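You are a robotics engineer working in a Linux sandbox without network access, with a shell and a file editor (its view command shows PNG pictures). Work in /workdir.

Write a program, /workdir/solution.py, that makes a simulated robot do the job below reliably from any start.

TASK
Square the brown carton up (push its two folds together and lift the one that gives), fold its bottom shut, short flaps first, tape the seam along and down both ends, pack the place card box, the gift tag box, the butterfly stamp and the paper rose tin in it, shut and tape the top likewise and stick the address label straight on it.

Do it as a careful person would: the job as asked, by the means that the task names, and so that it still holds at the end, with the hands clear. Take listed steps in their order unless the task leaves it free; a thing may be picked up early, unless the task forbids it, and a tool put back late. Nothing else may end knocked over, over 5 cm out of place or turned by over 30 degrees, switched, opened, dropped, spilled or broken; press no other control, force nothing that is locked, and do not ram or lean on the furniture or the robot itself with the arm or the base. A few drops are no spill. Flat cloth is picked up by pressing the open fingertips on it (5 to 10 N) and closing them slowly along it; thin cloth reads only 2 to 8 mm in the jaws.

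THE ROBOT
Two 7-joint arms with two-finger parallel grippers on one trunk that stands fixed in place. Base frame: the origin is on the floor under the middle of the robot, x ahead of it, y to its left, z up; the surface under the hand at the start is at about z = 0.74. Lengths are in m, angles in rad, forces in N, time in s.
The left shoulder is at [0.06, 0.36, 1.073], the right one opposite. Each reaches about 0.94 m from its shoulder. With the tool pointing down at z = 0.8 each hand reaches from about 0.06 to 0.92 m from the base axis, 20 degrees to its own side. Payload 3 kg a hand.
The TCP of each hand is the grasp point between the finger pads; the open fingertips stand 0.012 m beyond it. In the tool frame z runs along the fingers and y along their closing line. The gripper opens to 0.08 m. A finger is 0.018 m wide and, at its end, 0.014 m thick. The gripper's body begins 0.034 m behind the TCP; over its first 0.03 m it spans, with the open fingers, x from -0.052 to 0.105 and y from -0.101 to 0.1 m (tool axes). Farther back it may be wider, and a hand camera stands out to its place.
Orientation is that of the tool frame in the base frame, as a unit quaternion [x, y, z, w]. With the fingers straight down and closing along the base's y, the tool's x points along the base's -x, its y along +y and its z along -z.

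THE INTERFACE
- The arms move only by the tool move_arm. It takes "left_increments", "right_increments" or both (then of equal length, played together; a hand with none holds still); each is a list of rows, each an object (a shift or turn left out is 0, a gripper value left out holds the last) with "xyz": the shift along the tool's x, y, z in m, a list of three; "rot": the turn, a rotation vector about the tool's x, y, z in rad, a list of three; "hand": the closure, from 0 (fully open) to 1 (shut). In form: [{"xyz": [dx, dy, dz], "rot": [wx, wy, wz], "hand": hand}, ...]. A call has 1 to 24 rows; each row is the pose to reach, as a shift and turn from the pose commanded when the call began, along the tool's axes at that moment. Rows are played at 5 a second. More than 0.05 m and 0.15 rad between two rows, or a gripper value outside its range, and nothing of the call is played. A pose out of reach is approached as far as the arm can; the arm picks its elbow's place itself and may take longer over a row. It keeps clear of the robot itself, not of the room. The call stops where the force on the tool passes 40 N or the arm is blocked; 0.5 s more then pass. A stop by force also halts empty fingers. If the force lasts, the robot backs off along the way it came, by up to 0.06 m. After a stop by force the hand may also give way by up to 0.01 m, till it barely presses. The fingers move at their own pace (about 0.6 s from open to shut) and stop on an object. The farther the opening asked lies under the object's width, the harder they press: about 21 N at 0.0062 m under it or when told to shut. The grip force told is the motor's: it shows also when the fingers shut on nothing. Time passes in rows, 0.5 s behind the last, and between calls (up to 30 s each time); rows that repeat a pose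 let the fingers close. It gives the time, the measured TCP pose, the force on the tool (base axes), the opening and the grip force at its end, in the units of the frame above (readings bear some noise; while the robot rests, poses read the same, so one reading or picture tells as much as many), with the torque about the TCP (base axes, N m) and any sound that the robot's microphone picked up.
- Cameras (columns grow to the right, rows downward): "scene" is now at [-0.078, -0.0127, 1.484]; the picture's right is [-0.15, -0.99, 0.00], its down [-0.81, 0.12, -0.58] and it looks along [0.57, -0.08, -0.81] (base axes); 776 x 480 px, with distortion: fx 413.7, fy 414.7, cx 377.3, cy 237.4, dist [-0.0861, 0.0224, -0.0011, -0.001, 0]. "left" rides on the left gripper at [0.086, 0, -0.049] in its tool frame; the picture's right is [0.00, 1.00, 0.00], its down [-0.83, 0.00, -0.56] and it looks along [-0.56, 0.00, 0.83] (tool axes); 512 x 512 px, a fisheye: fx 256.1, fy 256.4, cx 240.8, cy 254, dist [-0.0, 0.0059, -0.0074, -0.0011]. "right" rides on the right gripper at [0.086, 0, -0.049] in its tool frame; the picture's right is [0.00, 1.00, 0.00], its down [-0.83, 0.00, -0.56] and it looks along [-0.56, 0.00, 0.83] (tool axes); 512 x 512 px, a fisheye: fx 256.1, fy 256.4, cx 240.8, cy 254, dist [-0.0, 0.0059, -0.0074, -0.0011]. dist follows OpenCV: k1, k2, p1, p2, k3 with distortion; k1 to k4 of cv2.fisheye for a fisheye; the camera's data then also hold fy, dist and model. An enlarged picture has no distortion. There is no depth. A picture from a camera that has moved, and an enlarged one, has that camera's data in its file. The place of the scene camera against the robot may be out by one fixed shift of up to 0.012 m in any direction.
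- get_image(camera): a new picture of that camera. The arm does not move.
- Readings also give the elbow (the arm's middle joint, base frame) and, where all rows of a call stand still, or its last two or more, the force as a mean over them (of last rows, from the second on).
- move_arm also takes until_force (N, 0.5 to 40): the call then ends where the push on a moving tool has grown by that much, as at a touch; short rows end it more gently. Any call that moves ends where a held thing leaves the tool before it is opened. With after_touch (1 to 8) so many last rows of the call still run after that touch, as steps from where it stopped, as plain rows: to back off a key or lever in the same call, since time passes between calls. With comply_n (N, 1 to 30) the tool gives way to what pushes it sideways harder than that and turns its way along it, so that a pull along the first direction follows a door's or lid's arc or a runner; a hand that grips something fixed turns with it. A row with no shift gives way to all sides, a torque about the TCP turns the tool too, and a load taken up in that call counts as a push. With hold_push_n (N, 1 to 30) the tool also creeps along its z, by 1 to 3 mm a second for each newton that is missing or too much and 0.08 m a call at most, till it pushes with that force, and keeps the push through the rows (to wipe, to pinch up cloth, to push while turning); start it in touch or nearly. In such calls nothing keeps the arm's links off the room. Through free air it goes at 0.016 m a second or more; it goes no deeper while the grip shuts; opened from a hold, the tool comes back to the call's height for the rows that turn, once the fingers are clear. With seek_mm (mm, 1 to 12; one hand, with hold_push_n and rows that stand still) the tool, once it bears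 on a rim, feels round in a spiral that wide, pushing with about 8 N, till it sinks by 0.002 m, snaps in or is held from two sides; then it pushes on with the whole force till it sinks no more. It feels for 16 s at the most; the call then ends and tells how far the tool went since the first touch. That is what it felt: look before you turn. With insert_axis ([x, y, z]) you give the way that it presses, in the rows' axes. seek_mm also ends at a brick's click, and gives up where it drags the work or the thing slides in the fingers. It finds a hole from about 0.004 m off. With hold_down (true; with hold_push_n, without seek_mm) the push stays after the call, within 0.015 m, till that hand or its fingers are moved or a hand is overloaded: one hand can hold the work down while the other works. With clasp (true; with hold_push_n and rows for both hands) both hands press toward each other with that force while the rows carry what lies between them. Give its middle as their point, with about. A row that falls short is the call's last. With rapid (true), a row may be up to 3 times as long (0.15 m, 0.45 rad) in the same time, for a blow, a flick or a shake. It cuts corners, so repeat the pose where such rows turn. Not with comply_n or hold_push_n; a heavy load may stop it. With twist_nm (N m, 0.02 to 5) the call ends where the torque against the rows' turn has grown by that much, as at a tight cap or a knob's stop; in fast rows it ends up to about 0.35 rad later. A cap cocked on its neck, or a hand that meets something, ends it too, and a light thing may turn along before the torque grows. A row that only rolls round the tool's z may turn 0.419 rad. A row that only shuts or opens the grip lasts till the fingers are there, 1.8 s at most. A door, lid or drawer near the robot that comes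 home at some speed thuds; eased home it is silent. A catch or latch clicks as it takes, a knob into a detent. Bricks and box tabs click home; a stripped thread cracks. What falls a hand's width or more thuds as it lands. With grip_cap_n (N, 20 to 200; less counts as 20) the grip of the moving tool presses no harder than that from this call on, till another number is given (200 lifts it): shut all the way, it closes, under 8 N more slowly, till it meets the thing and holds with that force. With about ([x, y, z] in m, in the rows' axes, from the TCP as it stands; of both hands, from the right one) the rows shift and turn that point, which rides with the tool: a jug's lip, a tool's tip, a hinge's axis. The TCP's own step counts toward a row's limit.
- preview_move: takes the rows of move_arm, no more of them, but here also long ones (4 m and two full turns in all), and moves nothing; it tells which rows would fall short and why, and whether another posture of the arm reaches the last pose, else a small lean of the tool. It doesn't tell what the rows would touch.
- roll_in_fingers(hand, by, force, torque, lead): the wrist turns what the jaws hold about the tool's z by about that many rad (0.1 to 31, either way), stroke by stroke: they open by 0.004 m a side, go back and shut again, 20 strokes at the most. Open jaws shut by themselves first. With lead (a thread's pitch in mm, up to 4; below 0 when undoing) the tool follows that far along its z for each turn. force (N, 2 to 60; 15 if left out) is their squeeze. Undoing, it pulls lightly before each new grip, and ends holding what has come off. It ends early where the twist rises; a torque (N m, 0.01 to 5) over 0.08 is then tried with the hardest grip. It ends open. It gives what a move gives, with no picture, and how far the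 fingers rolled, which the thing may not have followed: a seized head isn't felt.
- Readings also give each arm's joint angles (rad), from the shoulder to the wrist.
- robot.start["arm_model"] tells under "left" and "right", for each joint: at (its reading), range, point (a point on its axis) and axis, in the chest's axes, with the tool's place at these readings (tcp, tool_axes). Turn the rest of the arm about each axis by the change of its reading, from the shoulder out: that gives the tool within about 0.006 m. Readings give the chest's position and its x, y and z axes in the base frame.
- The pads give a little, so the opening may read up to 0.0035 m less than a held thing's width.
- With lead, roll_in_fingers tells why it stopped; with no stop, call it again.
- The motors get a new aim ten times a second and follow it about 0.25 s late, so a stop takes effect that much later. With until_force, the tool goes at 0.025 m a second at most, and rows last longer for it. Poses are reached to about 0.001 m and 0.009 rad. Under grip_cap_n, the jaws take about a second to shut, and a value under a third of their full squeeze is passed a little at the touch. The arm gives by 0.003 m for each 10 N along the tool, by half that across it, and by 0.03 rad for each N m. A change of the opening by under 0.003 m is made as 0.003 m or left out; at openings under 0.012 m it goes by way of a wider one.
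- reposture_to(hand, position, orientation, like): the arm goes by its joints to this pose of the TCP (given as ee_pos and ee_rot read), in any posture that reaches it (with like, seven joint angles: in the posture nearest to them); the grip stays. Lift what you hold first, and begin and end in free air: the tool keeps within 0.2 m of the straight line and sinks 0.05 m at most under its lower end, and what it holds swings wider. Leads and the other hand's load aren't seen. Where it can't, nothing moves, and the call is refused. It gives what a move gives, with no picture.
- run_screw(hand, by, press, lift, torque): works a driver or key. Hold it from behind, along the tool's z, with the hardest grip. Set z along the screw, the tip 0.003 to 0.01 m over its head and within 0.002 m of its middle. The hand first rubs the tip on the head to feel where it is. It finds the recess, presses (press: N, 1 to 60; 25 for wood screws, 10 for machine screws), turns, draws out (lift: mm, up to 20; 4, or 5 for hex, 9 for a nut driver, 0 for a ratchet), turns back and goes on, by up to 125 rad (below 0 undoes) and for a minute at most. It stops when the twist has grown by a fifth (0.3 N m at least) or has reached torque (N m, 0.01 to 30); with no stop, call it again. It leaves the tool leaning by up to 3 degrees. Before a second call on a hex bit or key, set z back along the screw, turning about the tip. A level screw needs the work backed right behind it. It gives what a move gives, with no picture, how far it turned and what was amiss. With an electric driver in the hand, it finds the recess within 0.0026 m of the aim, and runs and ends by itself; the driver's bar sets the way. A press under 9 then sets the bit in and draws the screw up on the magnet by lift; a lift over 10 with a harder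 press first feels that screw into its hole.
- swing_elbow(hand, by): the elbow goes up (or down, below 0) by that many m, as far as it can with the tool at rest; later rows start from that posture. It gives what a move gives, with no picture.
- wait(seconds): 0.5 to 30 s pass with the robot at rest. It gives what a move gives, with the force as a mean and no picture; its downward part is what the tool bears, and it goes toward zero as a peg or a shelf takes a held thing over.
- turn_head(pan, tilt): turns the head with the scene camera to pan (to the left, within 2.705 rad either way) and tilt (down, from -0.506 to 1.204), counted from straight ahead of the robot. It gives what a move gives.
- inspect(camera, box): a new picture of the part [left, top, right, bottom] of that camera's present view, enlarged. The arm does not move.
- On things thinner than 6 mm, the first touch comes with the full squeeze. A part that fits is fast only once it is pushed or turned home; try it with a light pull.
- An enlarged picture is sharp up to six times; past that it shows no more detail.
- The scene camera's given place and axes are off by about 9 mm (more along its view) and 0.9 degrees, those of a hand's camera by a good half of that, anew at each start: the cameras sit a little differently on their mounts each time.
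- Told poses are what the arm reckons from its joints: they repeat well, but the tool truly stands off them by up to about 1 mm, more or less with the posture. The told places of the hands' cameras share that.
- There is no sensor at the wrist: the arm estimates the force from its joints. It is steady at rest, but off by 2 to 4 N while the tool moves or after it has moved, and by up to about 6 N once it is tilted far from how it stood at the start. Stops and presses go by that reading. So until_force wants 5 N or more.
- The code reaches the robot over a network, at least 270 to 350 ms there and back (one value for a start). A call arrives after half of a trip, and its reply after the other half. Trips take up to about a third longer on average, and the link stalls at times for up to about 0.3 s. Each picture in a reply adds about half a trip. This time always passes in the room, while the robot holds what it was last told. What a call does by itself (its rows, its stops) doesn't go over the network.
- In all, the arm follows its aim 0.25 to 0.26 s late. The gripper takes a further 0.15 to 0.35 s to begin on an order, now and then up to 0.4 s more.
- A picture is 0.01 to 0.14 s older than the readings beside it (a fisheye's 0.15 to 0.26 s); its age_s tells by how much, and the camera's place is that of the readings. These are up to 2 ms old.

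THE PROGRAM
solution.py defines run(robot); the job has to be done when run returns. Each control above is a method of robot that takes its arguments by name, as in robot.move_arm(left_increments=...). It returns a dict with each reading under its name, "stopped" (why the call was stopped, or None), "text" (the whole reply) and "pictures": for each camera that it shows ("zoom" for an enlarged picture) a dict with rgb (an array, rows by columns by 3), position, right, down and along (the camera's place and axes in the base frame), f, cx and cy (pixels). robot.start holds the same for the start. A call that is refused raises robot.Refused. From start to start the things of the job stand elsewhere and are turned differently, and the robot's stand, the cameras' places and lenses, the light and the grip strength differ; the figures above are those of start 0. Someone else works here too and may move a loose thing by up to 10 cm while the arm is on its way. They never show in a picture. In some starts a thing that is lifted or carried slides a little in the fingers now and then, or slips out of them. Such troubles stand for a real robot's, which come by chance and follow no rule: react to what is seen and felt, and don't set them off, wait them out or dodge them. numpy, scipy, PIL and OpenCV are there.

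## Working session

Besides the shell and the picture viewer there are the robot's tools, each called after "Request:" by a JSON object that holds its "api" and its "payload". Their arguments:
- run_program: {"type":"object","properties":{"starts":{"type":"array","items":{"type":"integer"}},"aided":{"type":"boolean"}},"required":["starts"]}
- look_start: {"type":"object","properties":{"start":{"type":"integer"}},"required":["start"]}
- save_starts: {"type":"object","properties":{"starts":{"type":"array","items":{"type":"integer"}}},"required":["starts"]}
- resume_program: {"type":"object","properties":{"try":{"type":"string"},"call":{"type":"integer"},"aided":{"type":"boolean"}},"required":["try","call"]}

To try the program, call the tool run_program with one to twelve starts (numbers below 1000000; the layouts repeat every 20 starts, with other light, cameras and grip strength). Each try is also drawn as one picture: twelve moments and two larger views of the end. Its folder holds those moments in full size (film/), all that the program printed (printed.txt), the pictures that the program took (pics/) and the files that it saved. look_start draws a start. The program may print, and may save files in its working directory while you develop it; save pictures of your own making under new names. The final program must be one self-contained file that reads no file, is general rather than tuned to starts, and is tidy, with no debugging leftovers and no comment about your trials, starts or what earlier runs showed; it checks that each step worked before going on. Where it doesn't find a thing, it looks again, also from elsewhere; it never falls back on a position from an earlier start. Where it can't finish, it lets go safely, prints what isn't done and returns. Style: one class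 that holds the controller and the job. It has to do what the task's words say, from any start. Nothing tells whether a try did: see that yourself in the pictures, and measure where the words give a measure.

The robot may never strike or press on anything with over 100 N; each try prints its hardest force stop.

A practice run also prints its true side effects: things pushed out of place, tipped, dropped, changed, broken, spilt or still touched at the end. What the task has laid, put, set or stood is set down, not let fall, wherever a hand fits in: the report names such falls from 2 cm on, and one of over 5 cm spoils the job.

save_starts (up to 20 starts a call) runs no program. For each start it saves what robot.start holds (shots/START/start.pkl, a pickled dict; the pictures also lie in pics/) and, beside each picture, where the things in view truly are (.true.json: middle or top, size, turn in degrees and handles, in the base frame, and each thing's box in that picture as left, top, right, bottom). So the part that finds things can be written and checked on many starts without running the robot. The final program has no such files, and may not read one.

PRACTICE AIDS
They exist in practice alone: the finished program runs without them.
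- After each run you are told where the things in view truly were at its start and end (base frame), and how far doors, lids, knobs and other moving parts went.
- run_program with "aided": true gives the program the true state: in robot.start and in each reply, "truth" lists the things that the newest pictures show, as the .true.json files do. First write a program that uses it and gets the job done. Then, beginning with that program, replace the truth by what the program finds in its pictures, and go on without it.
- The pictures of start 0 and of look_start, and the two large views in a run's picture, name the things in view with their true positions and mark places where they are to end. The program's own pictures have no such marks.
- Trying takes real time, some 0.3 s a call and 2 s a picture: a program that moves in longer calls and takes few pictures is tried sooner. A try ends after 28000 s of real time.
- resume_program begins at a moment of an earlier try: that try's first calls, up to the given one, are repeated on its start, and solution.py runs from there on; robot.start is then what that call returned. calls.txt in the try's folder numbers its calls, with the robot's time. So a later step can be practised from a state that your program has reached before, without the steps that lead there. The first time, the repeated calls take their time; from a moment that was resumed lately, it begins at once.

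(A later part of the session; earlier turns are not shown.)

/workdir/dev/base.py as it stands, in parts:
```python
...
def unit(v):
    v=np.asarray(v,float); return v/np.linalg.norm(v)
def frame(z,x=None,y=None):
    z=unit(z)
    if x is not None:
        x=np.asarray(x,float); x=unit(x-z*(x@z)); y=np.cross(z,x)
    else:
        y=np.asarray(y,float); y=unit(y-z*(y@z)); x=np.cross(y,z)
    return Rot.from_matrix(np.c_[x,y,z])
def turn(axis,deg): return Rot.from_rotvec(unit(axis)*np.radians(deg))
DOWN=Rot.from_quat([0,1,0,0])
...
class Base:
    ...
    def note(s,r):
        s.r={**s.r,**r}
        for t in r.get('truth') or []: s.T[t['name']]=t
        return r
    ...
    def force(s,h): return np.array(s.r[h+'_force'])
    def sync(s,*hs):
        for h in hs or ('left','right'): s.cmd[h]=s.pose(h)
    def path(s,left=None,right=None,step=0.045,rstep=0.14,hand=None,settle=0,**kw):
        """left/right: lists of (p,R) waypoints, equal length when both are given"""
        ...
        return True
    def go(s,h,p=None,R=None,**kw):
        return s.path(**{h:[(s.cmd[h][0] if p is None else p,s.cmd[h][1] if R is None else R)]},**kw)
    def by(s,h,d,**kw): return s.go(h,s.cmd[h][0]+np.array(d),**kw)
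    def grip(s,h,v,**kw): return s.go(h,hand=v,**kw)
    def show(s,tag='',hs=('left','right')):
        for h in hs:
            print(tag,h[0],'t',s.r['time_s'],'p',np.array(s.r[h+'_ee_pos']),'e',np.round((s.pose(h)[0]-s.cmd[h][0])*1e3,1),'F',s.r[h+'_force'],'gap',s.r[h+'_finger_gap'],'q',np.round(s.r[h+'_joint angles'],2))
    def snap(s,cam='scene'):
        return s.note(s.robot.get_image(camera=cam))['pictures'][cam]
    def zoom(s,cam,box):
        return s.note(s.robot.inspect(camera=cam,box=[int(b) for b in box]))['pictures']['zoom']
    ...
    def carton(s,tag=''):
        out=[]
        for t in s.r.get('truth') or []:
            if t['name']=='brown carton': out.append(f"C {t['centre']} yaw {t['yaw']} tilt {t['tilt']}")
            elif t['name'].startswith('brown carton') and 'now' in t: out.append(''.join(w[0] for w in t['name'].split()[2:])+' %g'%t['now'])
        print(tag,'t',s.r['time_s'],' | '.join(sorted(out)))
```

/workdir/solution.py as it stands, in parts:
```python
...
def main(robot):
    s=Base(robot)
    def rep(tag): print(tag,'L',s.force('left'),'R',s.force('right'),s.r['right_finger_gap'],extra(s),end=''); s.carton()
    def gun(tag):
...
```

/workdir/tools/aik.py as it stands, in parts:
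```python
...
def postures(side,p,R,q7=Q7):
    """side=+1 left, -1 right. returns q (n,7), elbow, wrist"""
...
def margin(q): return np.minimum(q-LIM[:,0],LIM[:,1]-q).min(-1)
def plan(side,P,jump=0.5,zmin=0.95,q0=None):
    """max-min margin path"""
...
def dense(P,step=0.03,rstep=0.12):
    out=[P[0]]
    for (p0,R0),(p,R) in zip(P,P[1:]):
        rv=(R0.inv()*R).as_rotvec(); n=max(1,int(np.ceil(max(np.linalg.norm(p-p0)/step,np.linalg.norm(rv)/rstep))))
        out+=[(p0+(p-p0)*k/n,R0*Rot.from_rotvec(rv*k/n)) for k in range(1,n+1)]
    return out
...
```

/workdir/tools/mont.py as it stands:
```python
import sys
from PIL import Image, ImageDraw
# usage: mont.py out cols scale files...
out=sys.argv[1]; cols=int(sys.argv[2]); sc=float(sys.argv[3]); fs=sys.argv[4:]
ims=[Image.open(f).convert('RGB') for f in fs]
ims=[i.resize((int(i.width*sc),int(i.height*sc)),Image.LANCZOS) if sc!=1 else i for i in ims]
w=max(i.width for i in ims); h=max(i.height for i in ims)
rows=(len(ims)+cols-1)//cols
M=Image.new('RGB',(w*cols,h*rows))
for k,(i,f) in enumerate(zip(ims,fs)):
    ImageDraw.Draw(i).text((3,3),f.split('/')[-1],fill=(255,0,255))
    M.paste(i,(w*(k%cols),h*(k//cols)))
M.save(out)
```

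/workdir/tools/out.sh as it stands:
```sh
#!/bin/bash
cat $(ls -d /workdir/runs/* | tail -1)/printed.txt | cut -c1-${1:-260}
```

View /tmp/m.png

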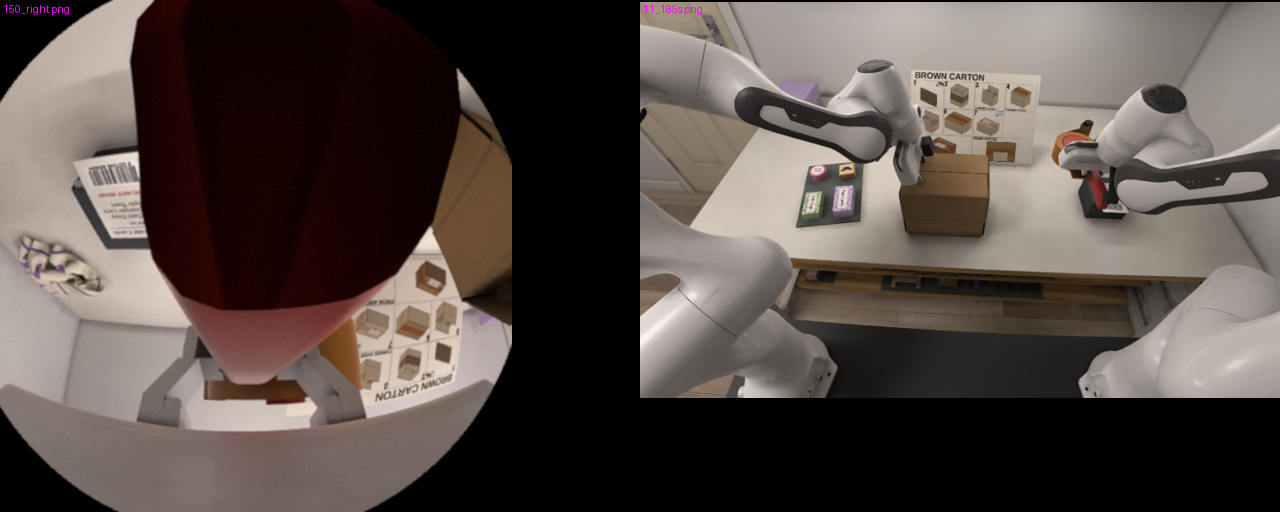

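```bash
cd /workdir
cat > /tmp/ik7.py <<'EOF'
import sys; sys.path.insert(0,'/workdir/tools'); sys.path.insert(0,'/workdir/dev')
from aik import *; from base import *
def tool(h,a,b,B,cam,AG):
    c=np.cross(a,b); z=a*np.sin(B)-c*np.cos(B); x=cam*(a*np.cos(B)+c*np.sin(B))
    return h+AG*a+0.006*c, frame(z,x=x)
def poses(C,az,top,B,cam,AG):
    m=np.array([np.cos(np.radians(az)),np.sin(np.radians(az)),0]); out=[]
    for d,z,lean in ((-0.124,-0.06,-5),(-0.124,0.0,0),(-0.1,0.011,5),(0,0.011,25),(0.11,0.011,45),(0.124,-0.06,45),(0.124,-0.06,15)):
        t=np.radians(lean); a=-Z*np.cos(t)-m*np.sin(t); b=-m*np.cos(t)+Z*np.sin(t)
        out.append(tool(np.array([C[0],C[1],top+z])+m*d-0.2357*a+0.0314*b,a,b,np.radians(B),cam,AG))
    return dense(out,0.04,0.15)
if __name__=='__main__':
  for B in (0,10,20,30,35):
    print('pick',B,[round(plan(-1,[tool(np.array([x,y,0.769]),X,Y,np.radians(B),-1,0.02)],zmin=0.9)[0],2) for x,y in ((0.311,-0.338),(0.348,-0.218),(0.388,-0.165),(0.395,-0.35),(0.436,-0.307),(0.564,-0.354))])
  for B,cam,AG in ((42,-1,0.02),(60,-1,-0.025)):
   print('beta',B,'cam',cam)
   for x in (0.46,0.54,0.62):
    for y in (-0.03,0.06,0.15):
        print(x,y,' '.join('%d:%5.2f'%(az,min(plan(-1,poses((x,y),az,top,B,cam,AG))[0] for top in (0.92,0.845))) for az in (90,100,110,120,130,140,150)),flush=True)
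EOF
time python3 /tmp/ik7.py
```

```text
pick 0 [np.float64(0.34), np.float64(0.32), np.float64(0.48), np.float64(0.36), np.float64(0.49), np.float64(0.85)]
pick 10 [np.float64(0.31), np.float64(0.46), np.float64(0.44), np.float64(0.47), np.float64(0.45), np.float64(0.79)]
pick 20 [np.float64(0.2), np.float64(0.41), np.float64(0.58), np.float64(0.42), np.float64(0.54), np.float64(0.78)]
pick 30 [np.float64(0.06), np.float64(0.31), np.float64(0.39), np.float64(0.28), np.float64(0.35), np.float64(0.67)]
pick 35 [-1, np.float64(0.28), np.float64(0.4), np.float64(0.2), np.float64(0.31), np.float64(0.5)]
beta 42 cam -1
0.46 -0.03 90: 0.21 100: 0.32 110: 0.40 120: 0.48 130: 0.50 140: 0.47 150: 0.39
0.46 0.06 90:-1.00 100:-1.00 110: 0.52 120: 0.61 130: 0.67 140: 0.68 150: 0.62
0.46 0.15 90:-1.00 100:-1.00 110:-1.00 120:-1.00 130: 0.70 140: 0.78 150: 0.76
0.54 -0.03 90: 0.45 100: 0.54 110: 0.63 120: 0.69 130: 0.68 140: 0.60 150: 0.36
0.54 0.06 90:-1.00 100:-1.00 110: 0.70 120: 0.81 130: 0.73 140: 0.75 150: 0.48
0.54 0.15 90:-1.00 100:-1.00 110:-1.00 120:-1.00 130: 0.79 140: 0.79 150: 0.57
0.62 -0.03 90:-1.00 100: 0.66 110: 0.77 120: 0.76 130: 0.72 140: 0.45 150: 0.21
0.62 0.06 90:-1.00 100:-1.00 110: 0.62 120: 0.81 130: 0.78 140: 0.57 150: 0.30
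0.62 0.15 90:-1.00 100:-1.00 110:-1.00 120:-1.00 130: 0.80 140: 0.66 150: 0.36
beta 60 cam -1
0.46 -0.03 90:-1.00 100:-1.00 110: 0.47 120: 0.57 130: 0.63 140: 0.57 150: 0.46
0.46 0.06 90:-1.00 100:-1.00 110:-1.00 120:-1.00 130: 0.77 140: 0.75 150: 0.60
0.46 0.15 90:-1.00 100:-1.00 110:-1.00 120:-1.00 130:-1.00 140:-1.00 150: 0.66
0.54 -0.03 90:-1.00 100:-1.00 110: 0.70 120: 0.79 130: 0.72 140: 0.56 150: 0.39
0.54 0.06 90:-1.00 100:-1.00 110:-1.00 120:-1.00 130: 0.84 140: 0.66 150: 0.48
0.54 0.15 90:-1.00 100:-1.00 110:-1.00 120:-1.00 130:-1.00 140: 0.72 150: 0.51
0.62 -0.03 90:-1.00 100:-1.00 110: 0.87 120: 0.81 130: 0.63 140: 0.45 150: 0.27
0.62 0.06 90:-1.00 100:-1.00 110:-1.00 120:-1.00 130: 0.72 140: 0.53 150: 0.33
0.62 0.15 90:-1.00 100:-1.00 110:-1.00 120:-1.00 130:-1.00 140: 0.57 150: 0.33
real	0m11.036s
user	0m10.717s
sys	0m0.348s
```

```bash
cd /workdir; cat > dev/gun.py <<'EOF'
E=np.array([0.0088,0,0.0123]); F=np.array([0,0,0.0123]); EB=np.array([-0.0088,0,0.0123])
AG=0.016; CG=0.004
def dirn(az): return np.array([np.cos(np.radians(az)),np.sin(np.radians(az)),0])
def tool(h,a,b,beta):
    B=np.radians(beta); c=np.cross(a,b); return h+AG*a+CG*c, frame(a*np.sin(B)-c*np.cos(B),x=-(a*np.cos(B)+c*np.sin(B)))
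def gunpose(p,m,lean,beta):
    t=np.radians(lean); a=-Z*np.cos(t)-m*np.sin(t); b=-m*np.cos(t)+Z*np.sin(t)
    return tool(p-0.2357*a+0.0314*b,a,b,beta)
def extra(s):
    return ' '.join(l for l in s.r['text'].split('\n') if ':' not in l or l.split(':')[0] not in s.r and not l.startswith(('force stops','head','chest')))[:300]
def gun(s,tag):
    for t in s.r['truth']:
        if 'tape' in t['name']: print(tag,t['name'],t.get('centre'),t.get('yaw'),t.get('tilt'),t.get('handles'),t.get('size'))
EOF
cat > dev/e16.py <<'EOF'
def main(robot):
    s=Base(robot)
    def rep(tag): print(tag,'L',s.force('left'),'R',s.force('right'),s.r['right_finger_gap'],extra(s),end=''); s.carton()
    def H(side,C,az,d,t=86):
        u=dirn(az); v=np.cross(u,Z); R=turn(v,-side*t)*frame(-Z,x=-side*u)
        return (np.array(C)+side*u*(0.113+d)-R.apply(E),R)
    def both(*a): return dict(left=[H(1,*a)],right=[H(-1,*a)])
    C=np.array([0.5075,0.052,0.885])
    s.path(**both(C+Z*0.13,90,0.06),hand=0.5)
    s.path(**both(C,90,0.02)); s.path(**both(C,90,-0.003),step=0.004); rep('clasp')
    s.path(**both(C+Z*0.012,90,-0.003),step=0.006)
    C2=np.array([0.54,0.05,0.885]); W=[both(C+(C2-C)*k/7+Z*0.012,90+5*k,-0.003) for k in range(1,8)]
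    s.path(left=[w['left'][0] for w in W],right=[w['right'][0] for w in W])
    s.path(**both(C2,125,-0.003),step=0.004); s.show(); s.path(**both(C2,125,0.015),step=0.006); s.path(**both(C2+Z*0.2,125,0.05))
    s.path(left=[(np.array([0.5,0.25,1.1]),DOWN)],right=[(np.array([0.5,-0.3,1.05]),DOWN)])
    s.snap(); rep('yawed'); s.show()
    p,R=tool(np.array([0.436,-0.309,0.769]),X,Y,15)
    s.go('right',p+Z*0.05,R,hand=0.4); s.go('right',p,step=0.01); s.show()
    s.grip('right',1,settle=3); s.snap(); gun(s,'gripped'); rep('g')
    for k in range(6):
        s.by('right',[0,0,0.025],step=0.008); gun(s,k)
    s.note(robot.wait(seconds=5)); gun(s,'wait')
    s.snap('right'); s.show()
EOF
cat dev/base.py dev/gun.py dev/e16.py > solution.py
```

```text
(no output)
```

Request:
{"api": "resume_program", "payload": {"try": "031_start7", "call": 109, "aided": true}}

```text
start 7: the program ran to its end; ended at 210 s after 22 calls; force stops 0; side effects: oc gun is still touched; picture: runs/033_start7/film.png
truly, at the start (base frame, m): brown carton middle [0.51, 0.07, 0.742], turned -90.0 degrees; place card box middle [0.523, 0.368, 0.762], turned 101.0 degrees; brown carton inside top [0.465, 0.07, 0.818], turned -90.0 degrees; gift tag box middle [0.502, 0.46, 0.76], turned 101.0 degrees; butterfly stamp middle [0.653, 0.393, 0.759], turned 106.0 degrees; paper rose tin middle [0.635, 0.486, 0.762], turned 101.0 degrees; address label middle [0.544, -0.435, 0.815], turned -90.0 degrees; carton leaflet middle [0.83, -0.02, 0.873], turned -90.0 degrees; brown carton back top flap middle [0.599, -0.08, 0.751], turned to 0.0 degrees (shut 90.0, open 0.0); brown carton back wall middle [0.51, -0.08, 0.751], turned to 178.0 degrees (shut 90.0, open 0.0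); red parcel tape gun middle [0.53, -0.29, 0.769], turned 0.0 degrees; order board middle [0.575, 0.426, 0.743], turned 101.0 degrees; brown carton front top flap middle [0.599, 0.07, 0.742], turned to 0.0 degrees (shut 90.0, open 0.0); brown carton back bottom flap middle [0.421, -0.08, 0.751], turned to 0.0 degrees (shut 90.0, open 0.0); brown carton left top flap middle [0.595, 0.105, 0.748], turned to 0.0 degrees (shut 90.0, open 0.0); brown carton left bottom flap middle [0.425, 0.105, 0.748], turned to 0.0 degrees (shut 90.0, open 0.0)
truly, at the end (base frame, m): brown carton middle [0.477, 0.006, 0.866], turned -55.0 degrees; place card box middle [0.523, 0.368, 0.762], turned 101.0 degrees; brown carton inside top [0.54, 0.051, 0.911], turned -55.0 degrees; gift tag box middle [0.502, 0.46, 0.76], turned 101.0 degrees; butterfly stamp middle [0.653, 0.393, 0.759], turned 106.0 degrees; paper rose tin middle [0.635, 0.486, 0.762], turned 101.0 degrees; address label middle [0.544, -0.435, 0.815], turned -90.0 degrees; red parcel tape gun middle [0.517, -0.292, 0.878], turned 0.0 degrees; label feeder middle [0.57, -0.435, 0.777], turned -90.0 degrees; brown carton left bottom flap middle [0.498, 0.111, 0.91], turned to 95.3 degrees (shut 90.0, open 0.0); brown carton back bottom flap middle [0.581, 0.08, 0.944], turned to 44.3 degrees (shut 90.0, open 0.0); brown carton left wall middle [0.476, 0.142, 0.866], turned to 89.8 degrees (shut 90.0, open 0.0); brown carton front bottom flap middle [0.499, 0.022, 0.945], turned to 44.2 degrees (shut 90.0, open 0.0); brown carton back wall middle [0.603, 0.095, 0.866], turned to 90.2 degrees (shut 90.0, open 0.0); brown carton right wall middle [0.605, -0.041, 0.866], turned to 89.8 degrees (shut 90.0, open 0.0);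 brown carton right bottom flap middle [0.583, -0.009, 0.912], turned to 92.1 degrees (shut 90.0, open 0.0)
truly, parts that move: brown carton back top flap turns from 90 (shut) to 0 (open) degrees: 0 at the start, 0 to 0 on the way, 0 at the end; brown carton back wall turns from 90 (shut) to 0 (open) degrees: 178 at the start, 90 to 178 on the way, 90.2 at the end; brown carton front top flap turns from 90 (shut) to 0 (open) degrees: 0 at the start, 0 to 0.5 on the way, 0.5 at the end; brown carton back bottom flap turns from 90 (shut) to 0 (open) degrees: 0 at the start, 0 to 44.4 on the way, 44.3 at the end; brown carton left top flap turns from 90 (shut) to 0 (open) degrees: 0 at the start, 0 to 0 on the way, -0 at the end; brown carton left bottom flap turns from 90 (shut) to 0 (open) degrees: 0 at the start, 0 to 95.4 on the way, 95.3 at the end; brown carton front bottom flap turns from 90 (shut) to 0 (open) degrees: 44.2 at the start, 44.2 to 44.2 on the way, 44.2 at the end; brown carton left wall turns from 90 (shut) to 0 (open) degrees: 88.6 at the start, 88.6 to 90 on the way, 89.8 at the end
clasp L [3.  9.6 2.2] R [-3.7 -8.2  0.2] 0.0403  t 172.9 C [0.431, 0.052, 0.866] yaw -90.0 tilt 90 | bbf 44.4 | bw 90.2 | fbf 44.2 | lbf 95.4 | ltf -0 | lw 89.8 | rbf 92.1 | rtf -0 | rw 89.8
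 l t 178.2 p [0.4676 0.1526 0.878 ] e [-1.9  1.9  0.9] F [-4.0, 8.3, 1.9] gap 0.0403 q [-1.39  1.42  1.22  2.58  2.13  0.34 -0.74]
 r t 178.2 p [ 0.6131 -0.0544  0.878 ] e [ 2.6 -3.7  0.9] F [0.4, -7.9, 3.9] gap 0.0403 q [ 0.64  1.13 -0.69  1.4   1.69  2.18  0.65]
yawed L [-0.5 -2.  -0.4] R [-0.2  1.8  0.6] 0.0403 taken t 186.7 C [0.477, 0.006, 0.866] yaw -55.0 tilt 90 | bbf 44.3 | bw 90.2 | fbf 44.2 | lbf 95.3 | lw 89.8 | rbf 92.1 | rw 89.8
 l t 186.7 p [0.5004 0.2509 1.1003] e [0.4 0.9 0.3] F [-0.5, -2.0, -0.4] gap 0.0403 q [-2.08  0.42  2.4   2.31 -0.31  1.17  0.49]
 r t 186.7 p [ 0.5006 -0.2996  1.0501] e [0.6 0.4 0.1] F [-0.2, 1.8, 0.6] gap 0.0403 q [ 1.98  0.79 -2.    2.39  0.75  1.25 -0.45]
 l t 191.1 p [0.5002 0.2499 1.1002] e [ 0.2 -0.1  0.2] F [-0.2, -0.4, 0.1] gap 0.0403 q [-2.07  0.42  2.4   2.31 -0.3   1.16  0.49]
 r t 191.1 p [ 0.4532 -0.3093  0.7726] e [ 1.2 -0.3 -0.4] F [0.2, 0.1, 0.7] gap 0.0483 q [ 1.52  0.8  -1.03  2.61  1.91  0.52 -1.17]
gripped red parcel tape gun [0.53, -0.292, 0.769] 0.0 0 [[0.436, -0.309, 0.769]] [0.307, 0.125, 0.058]
g L [-0.2 -0.5  0.1] R [ 1.2 -0.1  0.5] 0.022 taken t 193.1 C [0.477, 0.006, 0.866] yaw -55.0 tilt 90 | bbf 44.3 | bw 90.2 | fbf 44.2 | ftf 0.5 | lbf 95.3 | lw 89.8 | rtf -0
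0 red parcel tape gun [0.529, -0.291, 0.785] 0.0 6 [[0.436, -0.309, 0.795]] [0.307, 0.125, 0.058]
1 red parcel tape gun [0.527, -0.291, 0.801] 0.0 13 [[0.436, -0.309, 0.822]] [0.307, 0.125, 0.058]
2 red parcel tape gun [0.525, -0.292, 0.817] 0.0 20 [[0.437, -0.309, 0.849]] [0.307, 0.125, 0.058]
3 red parcel tape gun [0.52, -0.292, 0.833] 0.0 27 [[0.437, -0.309, 0.876]] [0.307, 0.125, 0.058]
4 red parcel tape gun [0.517, -0.291, 0.853] 0.0 31 [[0.437, -0.309, 0.902]] [0.307, 0.125, 0.058]
5 red parcel tape gun [0.517, -0.292, 0.878] 0.0 31 [[0.437, -0.309, 0.927]] [0.307, 0.125, 0.058]
wait red parcel tape gun [0.517, -0.292, 0.878] 0.0 31 [[0.437, -0.309, 0.927]] [0.307, 0.125, 0.058]
 l t 209.5 p [0.5003 0.2499 1.1001] e [ 0.3 -0.1  0.1] F [0.2, -0.6, 0.2] gap 0.0403 q [-2.07  0.42  2.4   2.31 -0.3   1.16  0.49]
 r t 209.5 p [ 0.4525 -0.3094  0.9224] e [ 0.5 -0.4 -0.6] F [0.6, 1.5, -3.6] gap 0.022 q [ 2.16  0.69 -1.8   2.79  1.21  0.61 -0.68]
```

```bash
cd /workdir; tools/out.sh | sed 's/tilt 90//'; tail -1 $(ls -d runs/* | tail -1)/calls.txt
```

```text
clasp L [3.  9.6 2.2] R [-3.7 -8.2  0.2] 0.0403  t 172.9 C [0.431, 0.052, 0.866] yaw -90.0  | bbf 44.4 | bw 90.2 | fbf 44.2 | lbf 95.4 | ltf -0 | lw 89.8 | rbf 92.1 | rtf -0 | rw 89.8
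 l t 178.2 p [0.4676 0.1526 0.878 ] e [-1.9  1.9  0.9] F [-4.0, 8.3, 1.9] gap 0.0403 q [-1.39  1.42  1.22  2.58  2.13  0.34 -0.74]
 r t 178.2 p [ 0.6131 -0.0544  0.878 ] e [ 2.6 -3.7  0.9] F [0.4, -7.9, 3.9] gap 0.0403 q [ 0.64  1.13 -0.69  1.4   1.69  2.18  0.65]
yawed L [-0.5 -2.  -0.4] R [-0.2  1.8  0.6] 0.0403 taken t 186.7 C [0.477, 0.006, 0.866] yaw -55.0  | bbf 44.3 | bw 90.2 | fbf 44.2 | lbf 95.3 | lw 89.8 | rbf 92.1 | rw 89.8
 l t 186.7 p [0.5004 0.2509 1.1003] e [0.4 0.9 0.3] F [-0.5, -2.0, -0.4] gap 0.0403 q [-2.08  0.42  2.4   2.31 -0.31  1.17  0.49]
 r t 186.7 p [ 0.5006 -0.2996  1.0501] e [0.6 0.4 0.1] F [-0.2, 1.8, 0.6] gap 0.0403 q [ 1.98  0.79 -2.    2.39  0.75  1.25 -0.45]
 l t 191.1 p [0.5002 0.2499 1.1002] e [ 0.2 -0.1  0.2] F [-0.2, -0.4, 0.1] gap 0.0403 q [-2.07  0.42  2.4   2.31 -0.3   1.16  0.49]
 r t 191.1 p [ 0.4532 -0.3093  0.7726] e [ 1.2 -0.3 -0.4] F [0.2, 0.1, 0.7] gap 0.0483 q [ 1.52  0.8  -1.03  2.61  1.91  0.52 -1.17]
gripped red parcel tape gun [0.53, -0.292, 0.769] 0.0 0 [[0.436, -0.309, 0.769]] [0.307, 0.125, 0.058]
g L [-0.2 -0.5  0.1] R [ 1.2 -0.1  0.5] 0.022 taken t 193.1 C [0.477, 0.006, 0.866] yaw -55.0  | bbf 44.3 | bw 90.2 | fbf 44.2 | ftf 0.5 | lbf 95.3 | lw 89.8 | rtf -0
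0 red parcel tape gun [0.529, -0.291, 0.785] 0.0 6 [[0.436, -0.309, 0.795]] [0.307, 0.125, 0.058]
1 red parcel tape gun [0.527, -0.291, 0.801] 0.0 13 [[0.436, -0.309, 0.822]] [0.307, 0.125, 0.058]
2 red parcel tape gun [0.525, -0.292, 0.817] 0.0 20 [[0.437, -0.309, 0.849]] [0.307, 0.125, 0.058]
3 red parcel tape gun [0.52, -0.292, 0.833] 0.0 27 [[0.437, -0.309, 0.876]] [0.307, 0.125, 0.058]
4 red parcel tape gun [0.517, -0.291, 0.853] 0.0 31 [[0.437, -0.309, 0.902]] [0.307, 0.125, 0.058]
5 red parcel tape gun [0.517, -0.292, 0.878] 0.0 31 [[0.437, -0.309, 0.927]] [0.307, 0.125, 0.058]
wait red parcel tape gun [0.517, -0.292, 0.878] 0.0 31 [[0.437, -0.309, 0.927]] [0.307, 0.125, 0.058]
 l t 209.5 p [0.5003 0.2499 1.1001] e [ 0.3 -0.1  0.1] F [0.2, -0.6, 0.2] gap 0.0403 q [-2.07  0.42  2.4   2.31 -0.3   1.16  0.49]
 r t 209.5 p [ 0.4525 -0.3094  0.9224] e [ 0.5 -0.4 -0.6] F [0.6, 1.5, -3.6] gap 0.022 q [ 2.16  0.69 -1.8   2.79  1.21  0.61 -0.68]
131 209.8 s get_image
```

```bash
cd /workdir
cat > /tmp/ik8.py <<'EOF'
import sys; sys.path.insert(0,'/workdir/tools'); sys.path.insert(0,'/workdir/dev')
from aik import *; from base import *; from kin import ARM
exec(open('/workdir/dev/gun.py').read())
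C=np.array([0.54,0.051,0.92]); m=dirn(125)
W=[gunpose(C+m*d+Z*z,m,l,46) for d,z,l in ((-0.2,-0.03,0),(-0.124,-0.06,-5),(-0.124,0.0,0),(-0.1,0.011,5),(0,0.011,25),(0.11,0.011,45),(0.124,-0.06,45),(0.124,-0.06,15))]
b,Q=plan(-1,dense(W,0.06,0.2)); print(b); print(np.round(Q,2))
p0,R0=tool(np.array([0.436,-0.309,1.1]),X,Y,15)
print(np.degrees((W[0][1]*R0.inv()).as_rotvec()),W[0][0])
for sgn in (1,-1):
    rv=(W[0][1]*R0.inv()).as_rotvec(); 
    if sgn<0: rv=rv-2*np.pi*unit(rv)
    P=[(p0+(W[0][0]-p0)*t,Rot.from_rotvec(rv*t)*R0) for t in np.linspace(0,1,12)]
    b,Q=plan(-1,dense(P+W,0.06,0.2)); print(sgn,b); 
    if Q is not None: print(np.round(Q[::2],2))
EOF
python3 /tmp/ik8.py
```

```text
0.8740044793666069
[[-1.13  0.78  1.56  2.11 -1.21  0.46 -2.66  0.23 -0.53  1.3 ]
 [-1.09  0.83  1.55  2.14 -1.31  0.47 -2.54  0.24 -0.53  1.29]
 [-1.05  0.78  1.51  2.16 -1.33  0.4  -2.45  0.25 -0.52  1.29]
 [-1.08  0.74  1.59  2.16 -1.27  0.45 -2.48  0.23 -0.51  1.31]
 [-1.11  0.71  1.68  2.14 -1.22  0.51 -2.51  0.22 -0.5   1.32]
 [-1.09  0.63  1.74  2.15 -1.27  0.57 -2.42  0.21 -0.48  1.34]
 [-1.02  0.51  1.77  2.15 -1.32  0.62 -2.3   0.2  -0.44  1.36]
 [-0.88  0.44  1.76  2.12 -1.38  0.74 -2.21  0.2  -0.4   1.37]
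 [-0.67  0.28  1.64  2.07 -1.33  0.8  -2.18  0.18 -0.35  1.38]
 [-0.34  0.26  1.42  2.02 -1.35  0.91 -2.15  0.17 -0.31  1.38]
 [-0.11  0.44  1.38  1.94 -1.5   1.18 -2.12  0.22 -0.3   1.35]
 [ 0.05  0.79  1.5   1.85 -1.78  1.58 -2.15  0.28 -0.27  1.29]
 [ 0.26  0.8   1.38  1.73 -1.8   1.67 -2.18  0.27 -0.22  1.28]
 [ 0.32  0.78  1.27  1.74 -1.78  1.61 -2.12  0.26 -0.21  1.28]
 [ 0.42  0.75  1.13  1.74 -1.74  1.54 -2.06  0.25 -0.19  1.28]
 [ 0.14  0.82  1.37  1.86 -1.79  1.48 -2.    0.29 -0.25  1.28]
 [-0.08  0.77  1.46  1.96 -1.73  1.3  -1.94  0.29 -0.3   1.29]
 [-0.29  0.83  1.59  2.03 -1.73  1.17 -1.91  0.31 -0.35  1.29]]
[  72.8215   22.9605 -128.7115] [ 0.6694 -0.1408  1.1097]
1 -0.5
[[ 2.24  1.04 -2.28  2.6   0.86  1.2  -0.53 -0.04 -0.13  1.28]
 [ 2.2   0.96 -2.24  2.53  0.88  1.22 -0.29 -0.02 -0.14  1.3 ]
 [ 2.18  0.87 -2.21  2.46  0.9   1.22 -0.05 -0.   -0.15  1.31]
 [ 2.16  0.78 -2.18  2.41  0.92  1.19  0.19  0.01 -0.17  1.33]
 [ 2.17  0.68 -2.16  2.37  0.94  1.14  0.43  0.02 -0.19  1.35]
 [ 2.13  0.63 -2.1   2.33  1.01  1.11  0.64  0.04 -0.19  1.35]
 [ 2.03  0.66 -2.01  2.29  1.14  1.12  0.82  0.05 -0.18  1.34]
 [ 1.92  0.74 -1.93  2.25  1.29  1.15  1.    0.07 -0.15  1.33]
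 [-1.16  1.6   1.94  2.21 -1.52  1.28 -3.41  0.26 -0.62  1.09]
 [-1.39  0.56  1.72  2.28 -0.54  0.38 -3.62  0.17 -0.5   1.35]
 [-1.02  1.71  1.94  2.15 -1.77  1.28 -2.9   0.29 -0.59  1.06]
 [-0.97  1.67  1.91  2.1  -1.85  1.24 -2.63  0.3  -0.58  1.07]
 [-0.99  1.61  1.85  2.14 -1.83  1.15 -2.54  0.3  -0.58  1.08]
 [-1.01  1.26  1.76  2.14 -1.65  0.91 -2.42  0.29 -0.57  1.18]
 [ 2.44 -1.72 -1.07  2.16 -2.01  1.55 -2.48  0.35 -0.51  1.06]
 [-0.41  1.68  2.06  2.17 -2.23  1.82 -2.42  0.38 -0.42  1.08]
 [-0.25  1.24  1.86  2.04 -2.05  1.75 -2.24  0.36 -0.36  1.2 ]
 [ 2.37  0.93 -1.51  1.95  0.11  0.55 -2.93 -0.07 -0.12  1.26]
 [ 0.33  1.72  1.89  1.83 -2.79  2.23 -2.57  0.33 -0.18  1.05]
 [ 0.18  1.72  1.87  1.94 -2.63  2.12 -2.39  0.36 -0.23  1.05]
 [-0.13  1.68  1.93  2.1  -2.33  1.85 -2.18  0.38 -0.33  1.07]]
-1 0.46875504105662213
[[ 1.38 -1.23 -0.92  2.57 -1.06  1.45  0.94  0.07 -0.65  1.22]
 [ 1.35 -1.05 -0.91  2.55 -1.07  1.32  0.64  0.07 -0.62  1.27]
 [ 1.28 -0.87 -0.87  2.55 -1.07  1.15  0.34  0.06 -0.58  1.32]
 [ 1.16 -0.69 -0.79  2.54 -1.06  0.95  0.04  0.05 -0.53  1.35]
 [ 1.17 -0.62 -0.81  2.53 -1.15  0.83 -0.2   0.06 -0.51  1.36]
 [ 1.19 -0.56 -0.85  2.51 -1.25  0.7  -0.44  0.07 -0.49  1.37]
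 [ 1.29 -0.52 -0.97  2.47 -1.36  0.6  -0.68  0.09 -0.49  1.37]
 [ 1.42 -0.51 -1.12  2.41 -1.45  0.49 -0.95  0.12 -0.49  1.37]
 [ 1.57 -0.49 -1.28  2.35 -1.47  0.38 -1.28  0.14 -0.49  1.36]
 [ 1.74 -0.51 -1.44  2.28 -1.4   0.3  -1.7   0.16 -0.49  1.35]
 [ 1.89 -0.63 -1.55  2.2  -1.3   0.34 -2.18  0.2  -0.51  1.33]
 [ 2.01 -0.78 -1.58  2.11 -1.21  0.46 -2.66  0.23 -0.53  1.3 ]
 [ 2.05 -0.76 -1.62  2.14 -1.24  0.41 -2.57  0.23 -0.52  1.3 ]
 [ 2.06 -0.68 -1.57  2.17 -1.2   0.4  -2.51  0.23 -0.5   1.32]
 [ 2.03 -0.56 -1.41  2.15 -1.19  0.51 -2.45  0.2  -0.46  1.35]
 [ 2.13 -0.24 -1.33  2.14 -1.2   0.57 -2.27  0.16 -0.36  1.38]
 [ 2.19  0.14 -1.27  2.06 -0.97  0.6  -2.3   0.08 -0.26  1.38]
 [ 2.14  0.41 -1.11  1.9  -0.8   0.72 -2.36  0.04 -0.19  1.35]
 [ 2.06  0.56 -0.97  1.79 -0.77  0.79 -2.33  0.02 -0.14  1.32]
 [ 2.    0.47 -0.95  1.91 -0.81  0.63 -2.21  0.04 -0.16  1.33]
 [ 1.92  0.22 -1.01  2.1  -0.81  0.36 -2.18  0.09 -0.23  1.37]]
```

```bash
cd /workdir; python3 - <<'EOF'
s=open('/workdir/dev/base.py').read()
s=s.replace("    def go(s,h,","""    def post(s,h,P,like):
        try: s.note(s.robot.reposture_to(hand=h,position=[float(v) for v in P[0]],orientation=[float(v) for v in P[1].as_quat()],like=[float(v) for v in like]))
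        except s.robot.Refused as e: print('   REFUSED',e); return False
        s.sync(h); return True
    def go(s,h,""")
open('/workdir/dev/base.py','w').write(s)
EOF
cat > dev/e17.py <<'EOF'
def main(robot):
    s=Base(robot)
    def rep(tag): print(tag,'L',s.force('left'),'R',s.force('right'),s.r['right_finger_gap'],extra(s),end=''); s.carton()
    C=np.array([0.54,0.051,0.92]); m=dirn(125)
    p,R=tool(np.array([0.5,-0.33,1.17]),X,Y,15)
    s.go('right',p,R); s.post('right',(p,R),[0.3,-0.4,-0.2,2.5,-0.4,0.9,0.3]); s.show()
    P=gunpose(C-m*0.22+Z*0.03,m,0,46)
    s.path(right=[(p+[0.04,0,0],turn(Z,100)*R),(p+[0.1,0.05,0],turn(Z,200)*R),P]); s.show()
    s.post('right',P,[-1.13,0.78,1.56,2.11,-1.21,0.46,-2.66]); s.show(); s.snap(); gun(s,'up')
    RL=turn(np.cross(m,Z),-15)*frame(-Z,x=m)
    s.go('left',C+m*0.07+Z*0.12,RL,hand=0.3)
    s.go('left',C+m*0.07+Z*0.065)
    s.go('left',C+m*0.07+Z*0.02,step=0.01)
    s.go('left',C+m*0.07+Z*0.006,step=0.004); rep('hold'); s.show()
    s.path(right=[gunpose(C-m*0.14-Z*0.055,m,0,46)]); s.snap(); gun(s,'near'); s.snap('right'); s.snap('left'); s.zoom('scene',[330,150,530,300]); rep('near'); s.show()
EOF
cat dev/base.py dev/gun.py dev/e17.py > solution.py
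```

```text
(no output)
```

Request:
{"api": "resume_program", "payload": {"try": "033_start7", "call": 131, "aided": true}}

```text
start 7: the program ran to its end; ended at 240 s after 15 calls; force stops 0; side effects: carton back bottom is still touched; carton front bottom is still touched; oc gun is still touched; picture: runs/034_start7/film.png
truly, at the start (base frame, m): brown carton middle [0.51, 0.07, 0.742], turned -90.0 degrees; place card box middle [0.523, 0.368, 0.762], turned 101.0 degrees; brown carton inside top [0.465, 0.07, 0.818], turned -90.0 degrees; gift tag box middle [0.502, 0.46, 0.76], turned 101.0 degrees; butterfly stamp middle [0.653, 0.393, 0.759], turned 106.0 degrees; paper rose tin middle [0.635, 0.486, 0.762], turned 101.0 degrees; address label middle [0.544, -0.435, 0.815], turned -90.0 degrees; carton leaflet middle [0.83, -0.02, 0.873], turned -90.0 degrees; brown carton back top flap middle [0.599, -0.08, 0.751], turned to 0.0 degrees (shut 90.0, open 0.0); brown carton back wall middle [0.51, -0.08, 0.751], turned to 178.0 degrees (shut 90.0, open 0.0); red parcel tape gun middle [0.53, -0.29, 0.769], turned 0.0 degrees; order board middle [0.575, 0.426, 0.743], turned 101.0 degrees; brown carton front top flap middle [0.599, 0.07, 0.742], turned to 0.0 degrees (shut 90.0, open 0.0); brown carton back bottom flap middle [0.421, -0.08, 0.751], turned to 0.0 degrees (shut 90.0, open 0.0); brown carton left top flap middle [0.595, 0.105, 0.748], turned to 0.0 degrees (shut 90.0, open 0.0); brown carton left bottom flap middle [0.425, 0.105, 0.748], turned to 0.0 degrees (shut 90.0, open 0.0)
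truly, at the end (base frame, m): brown carton middle [0.445, 0.031, 0.866], turned -45.0 degrees; place card box middle [0.523, 0.368, 0.762], turned 101.0 degrees; brown carton inside top [0.499, 0.086, 0.911], turned -45.0 degrees; gift tag box middle [0.502, 0.46, 0.76], turned 101.0 degrees; butterfly stamp middle [0.653, 0.393, 0.759], turned 106.0 degrees; paper rose tin middle [0.635, 0.486, 0.762], turned 101.0 degrees; address label middle [0.544, -0.435, 0.815], turned -90.0 degrees; brown carton back bottom flap middle [0.531, 0.109, 0.917], turned to 90.4 degrees (shut 90.0, open 0.0); brown carton front bottom flap middle [0.472, 0.058, 0.917], turned to 90.5 degrees (shut 90.0, open 0.0); brown carton left bottom flap middle [0.448, 0.135, 0.91], turned to 95.2 degrees (shut 90.0, open 0.0); brown carton back wall middle [0.558, 0.136, 0.866], turned to 92.4 degrees (shut 90.0, open 0.0); brown carton right bottom flap middle [0.555, 0.033, 0.912], turned to 92.0 degrees (shut 90.0, open 0.0); red parcel tape gun middle [0.65, -0.102, 1.007], turned 39.0 degrees; brown carton left wall middle [0.422, 0.162, 0.866], turned to 87.6 degrees (shut 90.0, open 0.0); brown carton right wall middle [0.581, 0.005, 0.866], turned to 87.6 degrees (shut 90.0, open 0.0); brown carton left top flap middle [0.422, 0.162, 0.781], turned to -0.0 degrees (shut 90.0, open 0.0)
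truly, parts that move: brown carton back top flap turns from 90 (shut) to 0 (open) degrees: 0 at the start, 0 to 3.1 on the way, 3.1 at the end; brown carton back wall turns from 90 (shut) to 0 (open) degrees: 178 at the start, 90 to 178 on the way, 92.4 at the end; brown carton front top flap turns from 90 (shut) to 0 (open) degrees: 0 at the start, 0 to 0.5 on the way, 0.5 at the end; brown carton back bottom flap turns from 90 (shut) to 0 (open) degrees: 0 at the start, 0 to 90.4 on the way, 90.4 at the end; brown carton left top flap turns from 90 (shut) to 0 (open) degrees: 0 at the start, 0 to 0 on the way, -0 at the end; brown carton left bottom flap turns from 90 (shut) to 0 (open) degrees: 0 at the start, 0 to 95.4 on the way, 95.2 at the end; brown carton front bottom flap turns from 90 (shut) to 0 (open) degrees: 44.2 at the start, 44.2 to 90.5 on the way, 90.5 at the end; brown carton left wall turns from 90 (shut) to 0 (open) degrees: 88.6 at the start, 87.6 to 90 on the way, 87.6 at the end
   REFUSED it found no way there; nothing moved
 l t 212.0 p [0.5002 0.2497 1.1002] e [ 0.  -0.1  0. ] F [0.8, 0.2, -0.2] gap 0.0403 q [-2.07  0.42  2.4   2.31 -0.3   1.16  0.49]
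 r t 212.0 p [ 0.5171 -0.33    1.1745] e [1.1 0.  0.5] F [0.5, 0.9, -5.2] gap 0.022 q [ 2.08  0.83 -2.27  2.31  0.72  1.24 -0.49]
 l t 221.6 p [0.5003 0.2501 1.1001] e [ 0.1  0.3 -0.1] F [3.1, 0.2, -0.3] gap 0.0403 q [-2.07  0.43  2.4   2.31 -0.31  1.16  0.49]
 r t 221.6 p [ 0.6813 -0.1568  1.1702] e [0.4 0.4 0.5] F [-0.2, 0.9, -5.2] gap 0.022 q [ 1.93 -0.61 -1.5   2.06 -0.79  0.46 -2.96]
 l t 228.1 p [0.5004 0.25   1.1   ] e [ 0.2  0.2 -0.2] F [2.3, -0.7, -1.4] gap 0.0403 q [-2.07  0.43  2.4   2.31 -0.31  1.16  0.49]
 r t 228.1 p [ 0.6807 -0.1573  1.1694] e [0. 0. 0.] F [0.9, 0.9, -5.5] gap 0.022 q [-1.18  0.8   1.68  2.04 -1.07  0.59 -2.8 ]
up red parcel tape gun [0.695, -0.168, 1.091] 55.0 91 [[0.684, -0.154, 1.185]] [0.307, 0.125, 0.058]
hold L [-3.7  2.9 26.3] R [ 1.5 -0.2 -6.2] 0.022  t 235.9 C [0.445, 0.031, 0.866] yaw -45.0 tilt 90 | bbf 90.4 | btf 2.9 | bw 92.4 | fbf 90.5 | lbf 95.2 | lw 87.6 | rbf 92 | rw 87.6
 l t 235.9 p [0.5023 0.1094 0.9322] e [2.5 1.1 6.2] F [-3.7, 2.9, 26.3] gap 0.0553 q [-1.46 -0.09  1.99  2.5   0.49  0.4  -0.84]
 r t 235.9 p [ 0.6805 -0.1572  1.1697] e [-0.2  0.1  0.3] F [1.5, -0.2, -6.2] gap 0.022 q [-1.18  0.8   1.68  2.04 -1.07  0.59 -2.8 ]
near red parcel tape gun [0.65, -0.102, 1.007] 38.0 91 [[0.639, -0.089, 1.101]] [0.307, 0.125, 0.058]
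near L [-2.2  2.2 25.6] R [ 0.9  1.9 -5.6] 0.022 3.16 times; it has an f, cx and cy of its own t 237.5 C [0.445, 0.031, 0.866] yaw -45.0 tilt 90 | bbf 90.4 | bw 92.4 | fbf 90.5 | lbf 95.2 | ltf -0 | lw 87.6 | rbf 92 | rw 87.6
 l t 237.5 p [0.5025 0.1096 0.9322] e [2.7 1.3 6.2] F [-2.2, 2.2, 25.6] gap 0.0553 q [-1.46 -0.09  1.99  2.5   0.49  0.4  -0.84]
 r t 237.5 p [ 0.6353 -0.0918  1.0851] e [ 0.3 -0.1  0.4] F [0.9, 1.9, -5.6] gap 0.022 q [-1.04  0.64  1.49  2.17 -1.28  0.34 -2.46]
```

```bash
cd /workdir; tools/out.sh | sed 's/tilt 90//'; R=$(ls -d runs/* | tail -1); tail -1 $R/calls.txt; python3 tools/mont.py /tmp/m.png 2 1 $(ls $R/pics/*.png | tail -4)
```

```text
   REFUSED it found no way there; nothing moved
 l t 212.0 p [0.5002 0.2497 1.1002] e [ 0.  -0.1  0. ] F [0.8, 0.2, -0.2] gap 0.0403 q [-2.07  0.42  2.4   2.31 -0.3   1.16  0.49]
 r t 212.0 p [ 0.5171 -0.33    1.1745] e [1.1 0.  0.5] F [0.5, 0.9, -5.2] gap 0.022 q [ 2.08  0.83 -2.27  2.31  0.72  1.24 -0.49]
 l t 221.6 p [0.5003 0.2501 1.1001] e [ 0.1  0.3 -0.1] F [3.1, 0.2, -0.3] gap 0.0403 q [-2.07  0.43  2.4   2.31 -0.31  1.16  0.49]
 r t 221.6 p [ 0.6813 -0.1568  1.1702] e [0.4 0.4 0.5] F [-0.2, 0.9, -5.2] gap 0.022 q [ 1.93 -0.61 -1.5   2.06 -0.79  0.46 -2.96]
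 l t 228.1 p [0.5004 0.25   1.1   ] e [ 0.2  0.2 -0.2] F [2.3, -0.7, -1.4] gap 0.0403 q [-2.07  0.43  2.4   2.31 -0.31  1.16  0.49]
 r t 228.1 p [ 0.6807 -0.1573  1.1694] e [0. 0. 0.] F [0.9, 0.9, -5.5] gap 0.022 q [-1.18  0.8   1.68  2.04 -1.07  0.59 -2.8 ]
up red parcel tape gun [0.695, -0.168, 1.091] 55.0 91 [[0.684, -0.154, 1.185]] [0.307, 0.125, 0.058]
hold L [-3.7  2.9 26.3] R [ 1.5 -0.2 -6.2] 0.022  t 235.9 C [0.445, 0.031, 0.866] yaw -45.0  | bbf 90.4 | btf 2.9 | bw 92.4 | fbf 90.5 | lbf 95.2 | lw 87.6 | rbf 92 | rw 87.6
 l t 235.9 p [0.5023 0.1094 0.9322] e [2.5 1.1 6.2] F [-3.7, 2.9, 26.3] gap 0.0553 q [-1.46 -0.09  1.99  2.5   0.49  0.4  -0.84]
 r t 235.9 p [ 0.6805 -0.1572  1.1697] e [-0.2  0.1  0.3] F [1.5, -0.2, -6.2] gap 0.022 q [-1.18  0.8   1.68  2.04 -1.07  0.59 -2.8 ]
near red parcel tape gun [0.65, -0.102, 1.007] 38.0 91 [[0.639, -0.089, 1.101]] [0.307, 0.125, 0.058]
near L [-2.2  2.2 25.6] R [ 0.9  1.9 -5.6] 0.022 3.16 times; it has an f, cx and cy of its own t 237.5 C [0.445, 0.031, 0.866] yaw -45.0  | bbf 90.4 | bw 92.4 | fbf 90.5 | lbf 95.2 | ltf -0 | lw 87.6 | rbf 92 | rw 87.6
 l t 237.5 p [0.5025 0.1096 0.9322] e [2.7 1.3 6.2] F [-2.2, 2.2, 25.6] gap 0.0553 q [-1.46 -0.09  1.99  2.5   0.49  0.4  -0.84]
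 r t 237.5 p [ 0.6353 -0.0918  1.0851] e [ 0.3 -0.1  0.4] F [0.9, 1.9, -5.6] gap 0.022 q [-1.04  0.64  1.49  2.17 -1.28  0.34 -2.46]
145 239.2 s inspect
```

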